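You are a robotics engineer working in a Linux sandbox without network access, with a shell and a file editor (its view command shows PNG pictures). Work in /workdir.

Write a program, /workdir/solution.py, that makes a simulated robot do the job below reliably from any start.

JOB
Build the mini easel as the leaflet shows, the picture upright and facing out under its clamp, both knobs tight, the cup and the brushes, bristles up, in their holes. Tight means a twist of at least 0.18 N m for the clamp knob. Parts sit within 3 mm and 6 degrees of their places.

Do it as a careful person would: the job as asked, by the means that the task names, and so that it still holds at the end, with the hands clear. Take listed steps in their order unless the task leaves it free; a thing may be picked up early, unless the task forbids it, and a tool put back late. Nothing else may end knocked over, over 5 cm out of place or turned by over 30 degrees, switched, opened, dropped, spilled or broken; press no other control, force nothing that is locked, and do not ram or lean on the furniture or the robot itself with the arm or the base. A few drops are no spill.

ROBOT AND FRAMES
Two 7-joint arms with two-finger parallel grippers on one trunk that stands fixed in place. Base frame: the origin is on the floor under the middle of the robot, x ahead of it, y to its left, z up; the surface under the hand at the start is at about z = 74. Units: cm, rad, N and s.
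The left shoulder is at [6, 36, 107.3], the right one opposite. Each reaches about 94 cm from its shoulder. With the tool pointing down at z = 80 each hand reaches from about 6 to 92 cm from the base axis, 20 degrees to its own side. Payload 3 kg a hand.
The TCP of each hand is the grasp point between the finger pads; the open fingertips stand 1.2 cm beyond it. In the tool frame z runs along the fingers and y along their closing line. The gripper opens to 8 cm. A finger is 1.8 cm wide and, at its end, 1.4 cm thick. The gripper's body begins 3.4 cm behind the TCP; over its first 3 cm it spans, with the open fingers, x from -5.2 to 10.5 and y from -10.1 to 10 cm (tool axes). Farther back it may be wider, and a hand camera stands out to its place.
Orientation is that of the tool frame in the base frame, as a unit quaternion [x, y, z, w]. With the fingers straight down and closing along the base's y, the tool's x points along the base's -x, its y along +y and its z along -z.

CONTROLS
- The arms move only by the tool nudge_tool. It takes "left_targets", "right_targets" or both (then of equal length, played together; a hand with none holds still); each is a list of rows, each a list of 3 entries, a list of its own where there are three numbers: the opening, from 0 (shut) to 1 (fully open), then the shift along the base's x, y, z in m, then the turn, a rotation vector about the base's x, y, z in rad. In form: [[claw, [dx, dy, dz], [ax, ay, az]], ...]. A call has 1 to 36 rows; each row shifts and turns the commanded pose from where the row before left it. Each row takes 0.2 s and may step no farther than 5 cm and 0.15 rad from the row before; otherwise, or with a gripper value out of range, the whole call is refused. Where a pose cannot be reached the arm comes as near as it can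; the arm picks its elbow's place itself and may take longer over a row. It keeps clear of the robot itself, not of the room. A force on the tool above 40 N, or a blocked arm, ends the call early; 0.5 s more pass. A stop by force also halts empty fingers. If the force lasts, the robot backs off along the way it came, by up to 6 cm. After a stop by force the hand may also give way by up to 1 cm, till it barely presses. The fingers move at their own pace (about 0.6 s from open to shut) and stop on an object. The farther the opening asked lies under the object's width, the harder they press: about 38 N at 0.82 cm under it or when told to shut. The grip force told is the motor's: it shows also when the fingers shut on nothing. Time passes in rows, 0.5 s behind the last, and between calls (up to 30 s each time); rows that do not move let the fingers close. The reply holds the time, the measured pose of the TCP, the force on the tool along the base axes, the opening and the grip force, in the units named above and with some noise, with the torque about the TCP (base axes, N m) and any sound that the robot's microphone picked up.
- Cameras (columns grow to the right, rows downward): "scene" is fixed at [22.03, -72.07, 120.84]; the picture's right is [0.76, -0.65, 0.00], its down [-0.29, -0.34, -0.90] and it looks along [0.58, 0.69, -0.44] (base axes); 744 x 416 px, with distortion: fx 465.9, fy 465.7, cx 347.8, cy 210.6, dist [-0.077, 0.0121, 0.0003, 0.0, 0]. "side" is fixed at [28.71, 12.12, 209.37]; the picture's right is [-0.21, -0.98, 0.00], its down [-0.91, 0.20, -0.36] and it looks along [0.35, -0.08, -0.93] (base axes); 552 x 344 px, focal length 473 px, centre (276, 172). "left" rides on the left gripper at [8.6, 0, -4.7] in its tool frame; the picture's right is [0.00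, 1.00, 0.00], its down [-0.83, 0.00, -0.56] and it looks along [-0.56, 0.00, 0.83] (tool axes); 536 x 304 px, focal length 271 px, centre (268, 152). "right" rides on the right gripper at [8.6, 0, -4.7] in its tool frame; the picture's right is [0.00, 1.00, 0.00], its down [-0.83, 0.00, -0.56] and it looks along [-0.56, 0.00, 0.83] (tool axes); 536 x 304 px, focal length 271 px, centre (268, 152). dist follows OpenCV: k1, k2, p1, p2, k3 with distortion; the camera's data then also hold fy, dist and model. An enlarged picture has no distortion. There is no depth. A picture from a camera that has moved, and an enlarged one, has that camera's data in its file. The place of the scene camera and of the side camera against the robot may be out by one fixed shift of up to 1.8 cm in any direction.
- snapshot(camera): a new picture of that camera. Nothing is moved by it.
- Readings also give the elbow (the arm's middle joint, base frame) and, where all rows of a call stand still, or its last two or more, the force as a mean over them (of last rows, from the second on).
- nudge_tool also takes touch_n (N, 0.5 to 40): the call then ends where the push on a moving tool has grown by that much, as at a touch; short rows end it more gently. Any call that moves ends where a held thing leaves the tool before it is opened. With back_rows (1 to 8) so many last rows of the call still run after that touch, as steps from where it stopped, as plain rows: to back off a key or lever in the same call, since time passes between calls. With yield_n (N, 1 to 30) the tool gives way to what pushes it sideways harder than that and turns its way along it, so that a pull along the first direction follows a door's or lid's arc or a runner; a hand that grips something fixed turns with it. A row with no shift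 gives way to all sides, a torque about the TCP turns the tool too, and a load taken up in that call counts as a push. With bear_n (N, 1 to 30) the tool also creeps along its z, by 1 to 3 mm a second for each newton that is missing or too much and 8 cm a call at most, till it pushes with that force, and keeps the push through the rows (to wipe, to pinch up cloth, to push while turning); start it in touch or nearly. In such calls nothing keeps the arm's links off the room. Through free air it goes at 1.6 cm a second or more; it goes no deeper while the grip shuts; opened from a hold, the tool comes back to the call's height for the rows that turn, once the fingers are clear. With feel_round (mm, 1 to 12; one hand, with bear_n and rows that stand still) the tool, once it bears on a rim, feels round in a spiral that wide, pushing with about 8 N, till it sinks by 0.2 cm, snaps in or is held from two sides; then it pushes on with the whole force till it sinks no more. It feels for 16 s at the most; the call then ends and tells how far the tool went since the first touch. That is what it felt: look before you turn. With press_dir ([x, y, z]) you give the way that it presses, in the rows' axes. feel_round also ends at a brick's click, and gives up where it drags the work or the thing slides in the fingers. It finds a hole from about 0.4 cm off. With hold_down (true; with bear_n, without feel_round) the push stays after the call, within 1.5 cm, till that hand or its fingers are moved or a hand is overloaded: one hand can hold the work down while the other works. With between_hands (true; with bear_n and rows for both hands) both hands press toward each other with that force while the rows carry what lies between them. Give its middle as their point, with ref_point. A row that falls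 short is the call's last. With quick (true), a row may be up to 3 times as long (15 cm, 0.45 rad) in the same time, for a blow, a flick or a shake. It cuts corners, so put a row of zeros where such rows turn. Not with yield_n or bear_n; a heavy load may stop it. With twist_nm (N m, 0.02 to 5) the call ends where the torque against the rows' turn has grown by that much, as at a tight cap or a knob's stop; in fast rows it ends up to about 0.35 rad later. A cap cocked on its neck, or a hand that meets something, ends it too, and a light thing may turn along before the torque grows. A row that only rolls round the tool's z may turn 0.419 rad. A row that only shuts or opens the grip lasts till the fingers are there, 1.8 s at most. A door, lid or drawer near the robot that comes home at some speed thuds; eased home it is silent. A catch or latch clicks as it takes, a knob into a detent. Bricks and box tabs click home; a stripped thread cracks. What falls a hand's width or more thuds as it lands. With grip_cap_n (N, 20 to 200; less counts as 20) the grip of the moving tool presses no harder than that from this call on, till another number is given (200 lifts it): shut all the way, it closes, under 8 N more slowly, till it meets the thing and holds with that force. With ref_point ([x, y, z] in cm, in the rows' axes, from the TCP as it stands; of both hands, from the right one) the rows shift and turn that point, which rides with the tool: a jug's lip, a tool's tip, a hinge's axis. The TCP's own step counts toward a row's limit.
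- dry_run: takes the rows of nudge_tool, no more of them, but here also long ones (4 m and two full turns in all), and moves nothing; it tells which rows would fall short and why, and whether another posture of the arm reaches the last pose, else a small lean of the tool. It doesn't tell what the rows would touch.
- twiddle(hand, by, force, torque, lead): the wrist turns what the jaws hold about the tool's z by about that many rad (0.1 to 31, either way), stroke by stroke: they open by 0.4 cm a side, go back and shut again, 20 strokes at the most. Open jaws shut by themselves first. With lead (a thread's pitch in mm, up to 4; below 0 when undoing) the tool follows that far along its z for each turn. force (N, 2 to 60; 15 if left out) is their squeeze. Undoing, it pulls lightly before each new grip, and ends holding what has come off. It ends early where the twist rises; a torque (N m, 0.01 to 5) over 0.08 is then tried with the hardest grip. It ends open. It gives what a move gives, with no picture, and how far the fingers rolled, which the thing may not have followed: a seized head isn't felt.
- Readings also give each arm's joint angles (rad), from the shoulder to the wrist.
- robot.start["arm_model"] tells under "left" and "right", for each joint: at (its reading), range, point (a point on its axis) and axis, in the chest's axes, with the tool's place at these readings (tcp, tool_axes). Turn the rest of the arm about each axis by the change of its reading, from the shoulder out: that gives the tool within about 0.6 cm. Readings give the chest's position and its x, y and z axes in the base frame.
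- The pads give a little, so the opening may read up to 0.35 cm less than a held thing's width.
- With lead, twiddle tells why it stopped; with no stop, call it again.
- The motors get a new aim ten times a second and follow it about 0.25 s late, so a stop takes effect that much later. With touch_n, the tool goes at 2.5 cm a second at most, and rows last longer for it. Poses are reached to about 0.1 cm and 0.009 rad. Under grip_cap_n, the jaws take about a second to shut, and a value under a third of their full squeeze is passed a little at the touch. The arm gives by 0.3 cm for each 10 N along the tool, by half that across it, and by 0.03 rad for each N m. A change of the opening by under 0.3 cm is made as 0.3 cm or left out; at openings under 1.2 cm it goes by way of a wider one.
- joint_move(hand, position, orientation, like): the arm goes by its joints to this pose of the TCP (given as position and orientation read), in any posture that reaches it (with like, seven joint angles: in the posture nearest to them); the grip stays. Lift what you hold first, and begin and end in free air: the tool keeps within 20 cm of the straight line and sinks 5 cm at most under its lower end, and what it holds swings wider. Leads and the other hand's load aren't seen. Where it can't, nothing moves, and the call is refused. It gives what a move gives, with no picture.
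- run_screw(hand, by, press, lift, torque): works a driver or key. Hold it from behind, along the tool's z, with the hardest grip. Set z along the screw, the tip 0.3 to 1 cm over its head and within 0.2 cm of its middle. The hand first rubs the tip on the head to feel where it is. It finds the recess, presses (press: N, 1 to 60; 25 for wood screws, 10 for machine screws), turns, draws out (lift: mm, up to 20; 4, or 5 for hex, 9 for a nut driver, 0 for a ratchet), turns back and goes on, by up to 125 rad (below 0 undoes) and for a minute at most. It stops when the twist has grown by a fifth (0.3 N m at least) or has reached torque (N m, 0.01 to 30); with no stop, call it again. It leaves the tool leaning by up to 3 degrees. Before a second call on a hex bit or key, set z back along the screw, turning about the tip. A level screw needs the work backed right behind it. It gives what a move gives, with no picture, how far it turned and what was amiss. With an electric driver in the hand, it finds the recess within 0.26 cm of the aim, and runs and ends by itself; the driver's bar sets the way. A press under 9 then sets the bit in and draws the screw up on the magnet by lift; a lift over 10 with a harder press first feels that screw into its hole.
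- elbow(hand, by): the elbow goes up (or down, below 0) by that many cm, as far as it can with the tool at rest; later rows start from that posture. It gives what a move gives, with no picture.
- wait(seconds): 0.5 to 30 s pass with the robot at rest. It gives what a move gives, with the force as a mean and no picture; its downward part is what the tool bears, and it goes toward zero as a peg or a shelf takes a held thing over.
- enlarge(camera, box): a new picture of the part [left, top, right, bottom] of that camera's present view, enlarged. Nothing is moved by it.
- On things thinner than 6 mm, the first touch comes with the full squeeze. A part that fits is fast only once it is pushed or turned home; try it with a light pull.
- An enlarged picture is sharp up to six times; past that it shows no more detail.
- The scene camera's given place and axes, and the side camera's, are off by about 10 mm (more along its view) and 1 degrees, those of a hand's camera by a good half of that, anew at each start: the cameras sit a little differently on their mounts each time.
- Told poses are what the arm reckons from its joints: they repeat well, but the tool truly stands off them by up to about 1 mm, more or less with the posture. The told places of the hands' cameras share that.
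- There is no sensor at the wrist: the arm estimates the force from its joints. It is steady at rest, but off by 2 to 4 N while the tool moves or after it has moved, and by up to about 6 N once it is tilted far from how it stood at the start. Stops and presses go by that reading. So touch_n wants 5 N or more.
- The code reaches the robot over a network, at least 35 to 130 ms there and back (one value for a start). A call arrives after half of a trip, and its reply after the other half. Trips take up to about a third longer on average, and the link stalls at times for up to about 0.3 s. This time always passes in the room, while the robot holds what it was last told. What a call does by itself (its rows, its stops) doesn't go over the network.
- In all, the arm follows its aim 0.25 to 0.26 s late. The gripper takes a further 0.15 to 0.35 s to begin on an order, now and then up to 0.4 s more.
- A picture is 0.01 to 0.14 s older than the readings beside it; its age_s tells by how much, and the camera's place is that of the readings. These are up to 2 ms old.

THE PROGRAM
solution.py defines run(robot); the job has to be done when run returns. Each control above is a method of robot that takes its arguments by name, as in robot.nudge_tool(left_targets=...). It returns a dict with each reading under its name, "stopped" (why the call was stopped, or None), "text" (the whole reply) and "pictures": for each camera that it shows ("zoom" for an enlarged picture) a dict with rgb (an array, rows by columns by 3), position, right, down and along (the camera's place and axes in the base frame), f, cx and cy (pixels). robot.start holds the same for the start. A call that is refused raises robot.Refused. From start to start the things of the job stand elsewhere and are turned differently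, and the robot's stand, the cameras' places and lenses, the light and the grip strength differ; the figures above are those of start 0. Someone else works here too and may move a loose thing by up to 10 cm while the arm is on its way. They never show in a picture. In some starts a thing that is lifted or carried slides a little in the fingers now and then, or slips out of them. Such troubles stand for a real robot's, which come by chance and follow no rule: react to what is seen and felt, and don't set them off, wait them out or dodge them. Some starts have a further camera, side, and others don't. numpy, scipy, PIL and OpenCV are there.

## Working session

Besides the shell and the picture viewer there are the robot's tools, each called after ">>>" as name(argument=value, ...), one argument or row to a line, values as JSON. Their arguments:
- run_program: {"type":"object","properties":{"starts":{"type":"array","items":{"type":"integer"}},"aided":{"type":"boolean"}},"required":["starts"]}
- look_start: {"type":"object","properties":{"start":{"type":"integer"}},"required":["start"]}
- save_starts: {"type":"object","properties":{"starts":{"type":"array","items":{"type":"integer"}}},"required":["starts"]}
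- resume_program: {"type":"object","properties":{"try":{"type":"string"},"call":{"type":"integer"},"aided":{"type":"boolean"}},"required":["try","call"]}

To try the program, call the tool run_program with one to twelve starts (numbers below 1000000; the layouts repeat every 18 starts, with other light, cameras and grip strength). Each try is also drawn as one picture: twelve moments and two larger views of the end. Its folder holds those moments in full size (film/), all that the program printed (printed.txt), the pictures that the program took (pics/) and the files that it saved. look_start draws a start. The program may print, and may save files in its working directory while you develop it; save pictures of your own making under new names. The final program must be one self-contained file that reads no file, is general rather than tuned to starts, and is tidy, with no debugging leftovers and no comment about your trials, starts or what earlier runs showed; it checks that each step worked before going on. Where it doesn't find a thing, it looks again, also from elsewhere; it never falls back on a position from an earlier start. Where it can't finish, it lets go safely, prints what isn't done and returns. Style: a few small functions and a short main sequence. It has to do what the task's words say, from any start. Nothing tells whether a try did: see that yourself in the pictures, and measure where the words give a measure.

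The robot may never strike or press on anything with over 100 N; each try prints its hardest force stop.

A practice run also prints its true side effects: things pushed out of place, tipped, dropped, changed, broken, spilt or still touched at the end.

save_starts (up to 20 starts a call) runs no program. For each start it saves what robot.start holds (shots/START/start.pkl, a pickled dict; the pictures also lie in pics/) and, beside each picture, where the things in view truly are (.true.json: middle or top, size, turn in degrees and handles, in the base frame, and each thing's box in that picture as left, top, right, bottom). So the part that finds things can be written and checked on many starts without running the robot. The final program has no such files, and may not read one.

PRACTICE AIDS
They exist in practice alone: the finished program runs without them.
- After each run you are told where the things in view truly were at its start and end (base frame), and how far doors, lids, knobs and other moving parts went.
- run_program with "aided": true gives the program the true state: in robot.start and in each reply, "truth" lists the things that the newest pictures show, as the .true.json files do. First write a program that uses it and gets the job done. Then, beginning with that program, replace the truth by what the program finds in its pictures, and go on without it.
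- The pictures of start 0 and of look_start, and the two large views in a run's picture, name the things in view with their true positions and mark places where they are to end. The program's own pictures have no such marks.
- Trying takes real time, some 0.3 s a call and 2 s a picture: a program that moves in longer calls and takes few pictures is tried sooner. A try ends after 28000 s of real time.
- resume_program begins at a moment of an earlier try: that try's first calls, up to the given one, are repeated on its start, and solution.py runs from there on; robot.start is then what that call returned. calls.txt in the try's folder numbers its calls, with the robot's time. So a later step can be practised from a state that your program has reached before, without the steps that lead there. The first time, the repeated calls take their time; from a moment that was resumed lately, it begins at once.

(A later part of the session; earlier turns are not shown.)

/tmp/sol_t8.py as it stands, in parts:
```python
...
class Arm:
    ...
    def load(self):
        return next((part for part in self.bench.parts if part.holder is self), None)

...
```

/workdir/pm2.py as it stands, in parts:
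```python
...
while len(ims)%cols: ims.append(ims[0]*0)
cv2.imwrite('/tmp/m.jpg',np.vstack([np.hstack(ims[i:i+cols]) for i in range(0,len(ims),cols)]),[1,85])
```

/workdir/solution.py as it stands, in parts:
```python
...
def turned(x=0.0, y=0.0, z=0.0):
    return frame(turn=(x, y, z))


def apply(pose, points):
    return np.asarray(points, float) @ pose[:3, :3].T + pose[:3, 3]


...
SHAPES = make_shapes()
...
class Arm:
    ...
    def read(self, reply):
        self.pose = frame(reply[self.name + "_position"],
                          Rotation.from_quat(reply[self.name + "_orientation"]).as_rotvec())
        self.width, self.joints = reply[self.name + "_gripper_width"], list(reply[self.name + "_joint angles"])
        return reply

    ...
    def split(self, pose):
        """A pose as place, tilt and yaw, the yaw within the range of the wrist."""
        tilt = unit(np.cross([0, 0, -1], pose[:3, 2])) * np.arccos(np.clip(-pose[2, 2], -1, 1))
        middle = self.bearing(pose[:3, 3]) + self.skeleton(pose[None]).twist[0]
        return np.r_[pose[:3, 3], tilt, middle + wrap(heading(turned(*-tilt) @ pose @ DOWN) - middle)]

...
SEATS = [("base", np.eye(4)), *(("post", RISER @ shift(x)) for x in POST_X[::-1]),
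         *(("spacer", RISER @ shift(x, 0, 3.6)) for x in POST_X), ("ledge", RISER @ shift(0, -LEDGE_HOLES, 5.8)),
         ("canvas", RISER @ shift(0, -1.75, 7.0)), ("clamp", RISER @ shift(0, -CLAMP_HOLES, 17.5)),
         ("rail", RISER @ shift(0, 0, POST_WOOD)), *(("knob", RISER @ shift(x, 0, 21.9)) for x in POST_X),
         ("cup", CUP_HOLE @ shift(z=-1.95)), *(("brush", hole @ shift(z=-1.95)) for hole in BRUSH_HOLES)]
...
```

```bash
cd /workdir && cmp solution.py final_v3.py && cmp solution.py runs/072_start174/solution.py && echo same && python3 - <<'E'
import cv2,numpy as np,glob
ims=[]
for n in range(163,175):
    f=sorted(glob.glob(f'runs/072_start{n}/film/*.png'))[-1]; im=cv2.imread(f)
    hsv=cv2.cvtColor(im,cv2.COLOR_BGR2HSV)
    wood=((hsv[...,0]>7)&(hsv[...,0]<20)&(hsv[...,1]>140)&(hsv[...,2]>110)).astype('f4')
    y,x=np.unravel_index(cv2.blur(wood,(71,71)).argmax(),wood.shape)
    h=im.shape[0]//4; y0=int(np.clip(y-1.35*h,0,im.shape[0]-2*h)); x0=int(np.clip(x-h,0,im.shape[1]-2*h))
    c=cv2.resize(im[y0:y0+2*h,x0:x0+2*h],(400,400),interpolation=cv2.INTER_CUBIC); cv2.putText(c,str(n),(4,22),0,.8,(0,255,255),2); ims.append(c)
cv2.imwrite('/tmp/m.jpg',np.vstack([np.hstack(ims[i:i+4]) for i in (0,4,8)]),[1,90])
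E
cat > /tmp/chk.py <<'E'
import numpy as np
# base x y | posts, spacers, brushes, ledge, canvas, clamp, rail, cup, knobs (x y) from the end lists
D={163:"58.0 -3.9 62.8 -9.9 62.7 2.1 61.7 -9.9 61.6 2.1 52.1 -0.5 52.0 4.1 61.0 -3.9 61.4 -4.0 63.2 -3.9 64.6 -4.0 52.1 -10.1 64.8 -9.9 64.8 2.1",
164:"57.9 4.0 62.6 -2.0 62.7 9.9 61.5 -2.1 61.5 9.9 52.0 7.5 52.0 12.0 60.9 3.9 61.3 3.8 63.1 3.9 64.5 3.9 51.9 -2.2 64.7 -2.0 64.7 9.9",
165:"58.2 -8.0 62.9 -14.0 62.9 -2.0 61.8 -14.0 61.8 -2.0 52.2 -4.5 52.2 0.0 61.1 -8.0 61.5 -8.1 63.3 -8.0 64.8 -8.1 52.2 -14.2 64.9 -14.0 64.9 -2.0",
166:"58.1 -3.9 62.8 -10.0 63.0 2.0 61.6 -10.0 61.7 2.0 52.2 -0.4 52.3 4.1 61.0 -4.0 61.5 -4.0 63.4 -4.0 64.8 -4.1 52.0 -10.1 64.9 -10.0 65.1 1.9",
167:"54.0 13.9 58.8 8.0 58.7 19.9 57.7 7.9 57.6 20.0 48.1 17.5 48.0 22.0 57.0 13.9 57.4 14.0 59.2 14.0 60.6 13.9 48.2 7.7 60.8 8.0 60.8 19.9",
168:"54.1 13.9 58.8 7.9 58.8 19.9 57.6 7.9 57.6 19.9 48.1 17.4 48.1 21.9 57.0 13.9 57.4 13.8 59.2 13.9 60.7 13.9 48.1 7.6 60.8 7.9 60.8 19.9",
169:"58.5 -0.3 63.1 -6.4 63.2 5.6 62.0 -6.4 62.1 5.7 52.6 3.2 52.5 7.7 61.4 -0.3 61.8 -0.4 63.6 -0.4 65.1 -0.4 52.4 -6.5 65.2 -6.4 65.3 5.6",
170:"58.2 -4.3 63.0 -10.3 63.0 1.7 61.8 -10.3 61.8 1.7 52.2 -0.9 52.2 3.7 61.2 -4.3 61.6 -4.3 63.4 -4.4 64.9 -4.3 52.3 -10.5 65.1 -10.3 65.0 1.7",
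171:"50.2 13.9 54.9 7.8 55.1 19.9 53.7 7.9 53.9 19.9 44.3 17.6 44.4 22.1 53.2 13.9 53.6 13.7 55.5 13.8 56.9 13.9 44.1 7.9 57.0 7.8 57.2 19.8",
172:"58.1 4.0 62.9 -2.0 62.9 10.0 61.7 -2.0 61.7 10.0 52.1 7.5 52.2 11.9 61.1 4.0 61.5 4.0 63.4 3.9 64.8 3.9 52.1 -2.3 65.0 -2.0 65.0 10.0",
173:"58.1 7.9 62.8 1.9 62.9 13.9 61.7 1.9 61.7 13.9 52.1 11.5 52.1 15.9 61.1 7.9 61.4 7.9 63.3 7.9 64.8 7.8 52.0 1.8 64.9 1.9 64.9 13.9",
174:"58.1 -4.3 62.9 -10.3 62.8 1.7 61.7 -10.3 61.7 1.7 52.2 -0.8 52.1 3.7 61.1 -4.3 61.4 -4.3 63.2 -4.3 64.7 -4.3 52.2 -10.4 64.9 -10.3 64.8 1.7"}
exec(open('/workdir/solution.py').read())
order=[1,2,4,3,13,12,5,6,7,8,11,10,9]
want=np.array([apply(turned(z=-pi/2)@SEATS[i][1],SHAPES[SEATS[i][0]].middle)[:2] for i in order])
for n,s in D.items():
    v=np.array(s.split(),float).reshape(-1,2); a=np.radians(-0.7*(n in(166,169,171)))
    rel=(v[1:]-v[0])@np.array([[np.cos(a),-np.sin(a)],[np.sin(a),np.cos(a)]])
    e=norm(rel-want,axis=1); print(n,'worst %.1f mm'%(10*e.max()),SEATS[order[e.argmax()]][0])
E
python3 /tmp/chk.py; for n in $(seq 163 174); do echo -n "$n:$(grep -c twiddle runs/072_start$n/calls.txt) "; done
```

```text
same
163 worst 2.4 mm canvas
164 worst 2.9 mm canvas
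165 worst 1.9 mm rail
166 worst 2.9 mm rail
167 worst 2.4 mm canvas
168 worst 1.6 mm rail
169 worst 1.6 mm rail
170 worst 2.6 mm rail
171 worst 2.7 mm rail
172 worst 2.8 mm rail
173 worst 2.8 mm rail
174 worst 1.6 mm rail
163:6 164:6 165:6 166:6 167:6 168:6 169:6 170:6 171:6 172:6 173:6 174:6 
```

View /tmp/m.jpg

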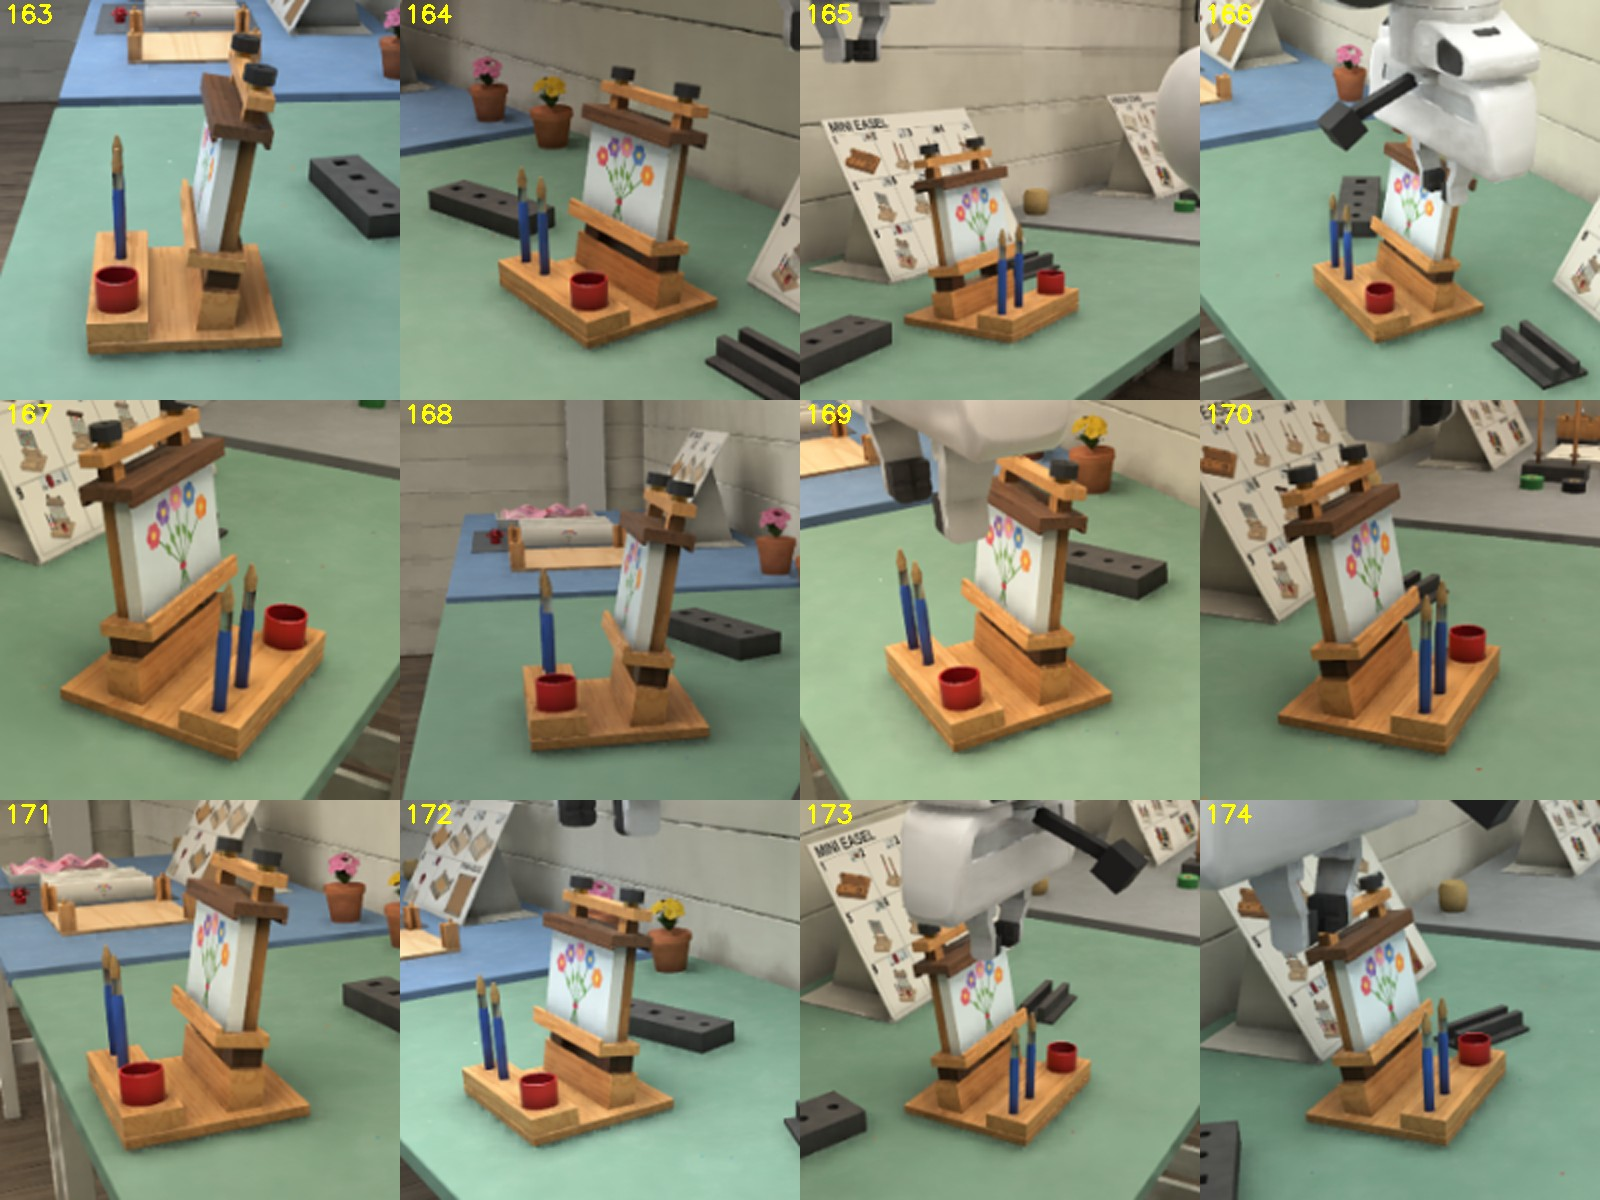

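```bash
cd /workdir && cat >> /tmp/chk.py <<'E'
print()
E=[]
for n,s in D.items():
    v=np.array(s.split(),float).reshape(-1,2); a=np.radians(0.7*(n in(166,169,171)))
    rel=(v[1:]-v[0])@np.array([[np.cos(a),np.sin(a)],[-np.sin(a),np.cos(a)]])
    E.append(10*(rel-want))
E=np.array(E)
for k,i in enumerate(order): print('%-7s want x %.2f y %.2f z %.2f | mean err mm %5.1f %5.1f | sd %.1f %.1f | worst %.1f'%(SEATS[i][0],*want[k],74+apply(SEATS[i][1],SHAPES[SEATS[i][0]].middle)[2],*E[:,k].mean(0),*E[:,k].std(0),norm(E[:,k],axis=1).max()))
E
python3 /tmp/chk.py | tail -13; echo; grep -h "TRUE \(post\|rail\|canvas\|clamp\|knob\|ledge\|spacer\)" runs/071_start151/log.txt runs/069_start14[0-2]/log.txt | cut -c1-110 | tail -28; ls start0/pics; python3 -c "
import json,glob
for f in glob.glob('/workdir/shots/*/pics/*scene.true.json')[:1]:
    d=json.load(open(f)); d=d if isinstance(d,list) else d.get('things',d); print(str(d)[:900])"
```

```text
post    want x 4.71 y -6.00 z 86.75 | mean err mm   0.4  -0.0 | sd 0.5 0.4 | worst 1.3
post    want x 4.71 y 6.00 z 86.75 | mean err mm   0.4  -0.1 | sd 0.6 0.4 | worst 1.3
spacer  want x 3.56 y -6.00 z 80.19 | mean err mm   0.5  -0.1 | sd 0.5 0.4 | worst 1.4
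spacer  want x 3.56 y 6.00 z 80.19 | mean err mm   0.3   0.0 | sd 0.4 0.5 | worst 1.1
brush   want x -5.96 y 3.50 z 82.20 | mean err mm   0.1  -0.0 | sd 0.4 0.7 | worst 1.3
brush   want x -5.96 y 8.00 z 82.20 | mean err mm  -0.1  -0.0 | sd 0.6 0.6 | worst 1.6
ledge   want x 2.93 y 0.00 z 82.38 | mean err mm   0.4  -0.1 | sd 0.5 0.4 | worst 1.2
canvas  want x 3.19 y 0.00 z 88.18 | mean err mm   1.7  -0.6 | sd 0.5 0.8 | worst 2.9
clamp   want x 5.09 y 0.00 z 93.78 | mean err mm   1.0  -0.3 | sd 0.8 0.5 | worst 2.3
rail    want x 6.44 y 0.00 z 96.54 | mean err mm   2.0  -0.5 | sd 0.5 0.6 | worst 2.9
cup     want x -5.96 y -6.20 z 77.80 | mean err mm  -0.1  -0.0 | sd 0.8 0.7 | worst 1.7
knob    want x 6.71 y -6.00 z 98.07 | mean err mm   1.0   0.0 | sd 0.6 0.3 | worst 1.9
knob    want x 6.71 y 6.00 z 98.07 | mean err mm   0.9  -0.2 | sd 0.8 0.4 | worst 2.5

[413]    TRUE spacer [45.7, -4.5, 75.1] yaw -20.0 tilt 0 [74.0, 76.2]
[413]    TRUE spacer [61.6, 6.0, 80.2] yaw 90.0 tilt 10 [78.9, 81.6]
[452]    TRUE spacer [61.7, -6.0, 80.2] yaw 0.0 tilt 10 [78.9, 81.6]
[452]    TRUE spacer [61.6, 6.0, 80.2] yaw 90.0 tilt 10 [78.9, 81.6]
[493]    TRUE ledge [61.1, -0.1, 82.4] yaw -90.0 tilt 10 [81.0, 83.8]
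[533]    TRUE canvas [61.5, 0.0, 88.2] yaw -90.0 tilt 11 [82.6, 93.7]
[571]    TRUE clamp [63.3, 0.0, 93.8] yaw -90.0 tilt 11 [92.5, 95.1]
[611]    TRUE rail [64.8, -0.2, 96.6] yaw -90.0 tilt 11 [95.8, 97.5]
[659]    TRUE knob [65.0, 6.0, 98.2] yaw 7.0 tilt 11 [96.9, 99.4]
[659]    TRUE knob [66.1, -44.0, 74.9] yaw 126.0 tilt 0 [74.0, 75.9]
[710]    TRUE knob [65.1, 5.9, 98.2] yaw 7.0 tilt 11 [96.9, 99.4]
[710]    TRUE knob [65.1, -6.1, 98.2] yaw 165.0 tilt 11 [96.9, 99.4]
[216]    TRUE post [62.8, -2.0, 86.8] yaw 0.0 tilt 11 [75.5, 98.1]
[216]    TRUE post [77.5, 31.4, 85.7] yaw -51.0 tilt 0 [74.4, 97.1]
[251]    TRUE post [62.8, -2.0, 86.8] yaw 0.0 tilt 11 [75.5, 98.1]
[251]    TRUE post [62.8, 10.0, 86.8] yaw -180.0 tilt 11 [75.5, 98.1]
[287]    TRUE spacer [61.6, 10.0, 80.2] yaw -90.0 tilt 10 [78.9, 81.6]
[287]    TRUE spacer [51.9, 22.4, 75.1] yaw -90.0 tilt 0 [74.0, 76.2]
[326]    TRUE spacer [61.6, 10.0, 80.2] yaw -90.0 tilt 10 [78.9, 81.6]
[326]    TRUE spacer [61.6, -2.0, 80.2] yaw 180.0 tilt 10 [78.9, 81.6]
[366]    TRUE ledge [61.0, 3.9, 82.4] yaw -90.0 tilt 10 [81.0, 83.8]
[407]    TRUE canvas [61.4, 4.0, 88.2] yaw -90.0 tilt 11 [82.6, 93.8]
[444]    TRUE clamp [63.3, 4.0, 93.8] yaw -90.0 tilt 13 [92.4, 95.2]
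[510]    TRUE rail [64.6, 4.1, 96.7] yaw -90.0 tilt 11 [95.9, 97.5]
[558]    TRUE knob [46.9, -10.6, 74.9] yaw -117.0 tilt 0 [74.0, 75.9]
[558]    TRUE knob [64.8, 10.1, 98.2] yaw 75.0 tilt 10 [96.9, 99.4]
[609]    TRUE knob [64.9, -1.9, 98.2] yaw -96.0 tilt 10 [97.0, 99.4]
[609]    TRUE knob [64.8, 10.0, 98.2] yaw 75.0 tilt 10 [96.9, 99.4]
000_left.json
000_left.png
000_right.json
000_right.png
000_scene.json
000_scene.png
000_side.json
000_side.png
[{'name': 'easel base', 'centre': [62.2, -11.7, 76.7], 'size': [20.0, 17.5, 5.4], 'yaw': 16.0, 'tilt': 0, 'foot_top_z': [74.0, 79.4], 'box': [301, 216, 394, 248]}, {'name': 'easel post', 'centre': [66.1, 27.4, 85.7], 'size': [1.6, 1.6, 22.7], 'yaw': -88.0, 'tilt': 0, 'foot_top_z': [74.4, 97.1], 'box': [221, 164, 238, 266]}, {'name': 'spacer block', 'centre': [39.3, 19.2, 75.1], 'size': [3.0, 3.0, 2.2], 'yaw': -116.0, 'tilt': 0, 'foot_top_z': [74.0, 76.2], 'box': [358, 274, 380, 292]}, {'name': 'stubby brush', 'centre': [66.4, 16.9, 81.1], 'size': [1.2, 1.2, 13.5], 'yaw': -88.0, 'tilt': 0, 'foot_top_z': [74.4, 87.9], 'box': [259, 202, 267, 252]}, {'name': 'easel post', 'centre': [66.3, 21.9, 85.7], 'size': [1.6, 1.6, 22.7], 'yaw': -88.0, 'tilt': 0, 'foot_top_z': [74.4, 97.1], 'box': [240, 161, 255, 258]}, {'name': 'spacer block', 'centre': [44.0, 8.9, 75.1], 'size': [3.0, 3.0, 2.2], 'yaw'
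```

```bash
cd /workdir; awk '{printf "%s:%s ", $1,substr($4,1,2)} END{print ""}' runs/072_start173/calls.txt | sed -E 's/[0-9]+:el //g; s/[0-9]+:wa //g; s/[0-9]+:nu //g; s/([0-9]+:sn )+/SURVEY /g; s/:en//g' | cut -c1-900
```

```text
SURVEY 60 64 68 72 76 80 87 91 95 99 103 107 112 120 121 133 140 141 152 156 160 164 168 172 179 183 187 191 195 199 207 214 215 220 223 224 236 241 248 249 253 256 261 262 266 269 270 332 333 337 340 402 403 407 410 SURVEY 602 606 610 614 618 622 626 630 634 638 642 646 653 657 661 665 669 673 681 688 689 693 696 697 709 714 721 722 726 727 730 731 732 744 752 760 761 764 765 768 769 770 782 790 797 798 802 803 804 807 808 809 821 829 836 837 841 842 843 846 847 848 849 861 866 873 874 878 879 880 883 887 888 891 892 893 896 897 898 910 918 SURVEY 986 990 994 998 1002 1006 1010 1014 1018 1022 1026 1030 1038 1045 1046 1051 1052 1053 1056 1057 1058 1070 1075 1082 1083 1087 1088 1089 1092 1093 1094 1095 1104 1107 1109:tw 1110:tw 1111:tw 1117 1122 1129 1130 1135 1136 1137 1140 1141 1142 1143 1152 1155 1157:tw 1158:tw 1159:tw 1165 1173 1180 1181 1186 1190 1191 1203 1211 1218 1219 1224 1227 1
```

View /workdir/runs/072_start173/film.png

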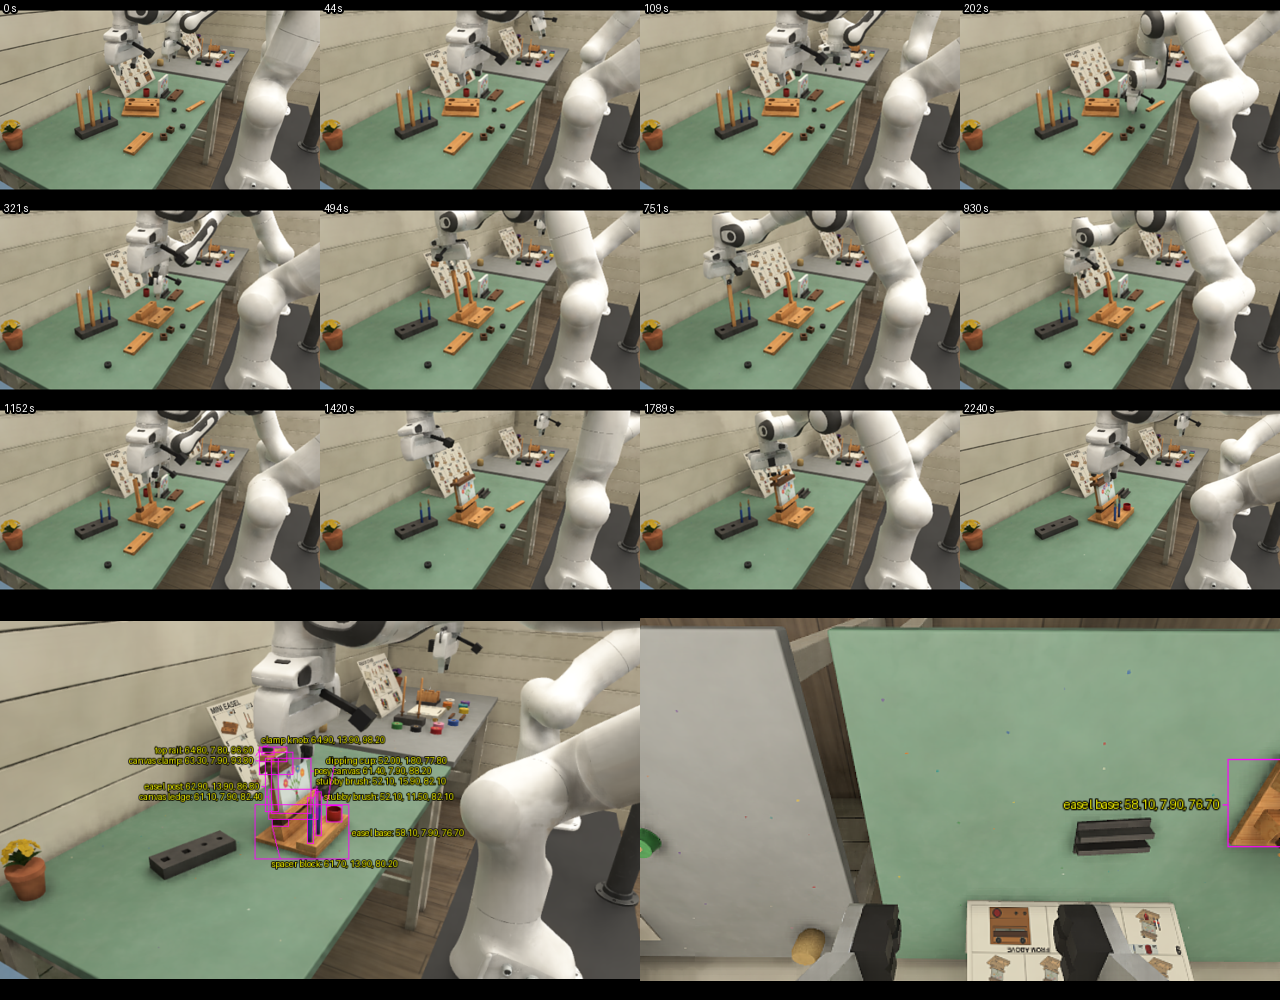

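```bash
cd /workdir && cmp solution.py final_v3.py && echo "same as final_v3" && python3 -m py_compile solution.py && echo compiles && wc -l solution.py && grep -nE "open\(|pickle|truth|imread|imwrite|np\.load|np\.save" solution.py; ls -d */ | head -30; find . -path '*072*' -name 'solution*.py' | head -3 | while read f; do cmp "$f" solution.py && echo "identical: $f"; done
```

```text
same as final_v3
compiles
1792 solution.py
__pycache__/
pics/
runs/
shots/
src/
src_old/
src_old2/
src_old3/
src_old4/
src_old5/
start0/
view/
identical: ./runs/072_start164/solution.py
identical: ./runs/072_start165/solution.py
identical: ./runs/072_start166/solution.py
```

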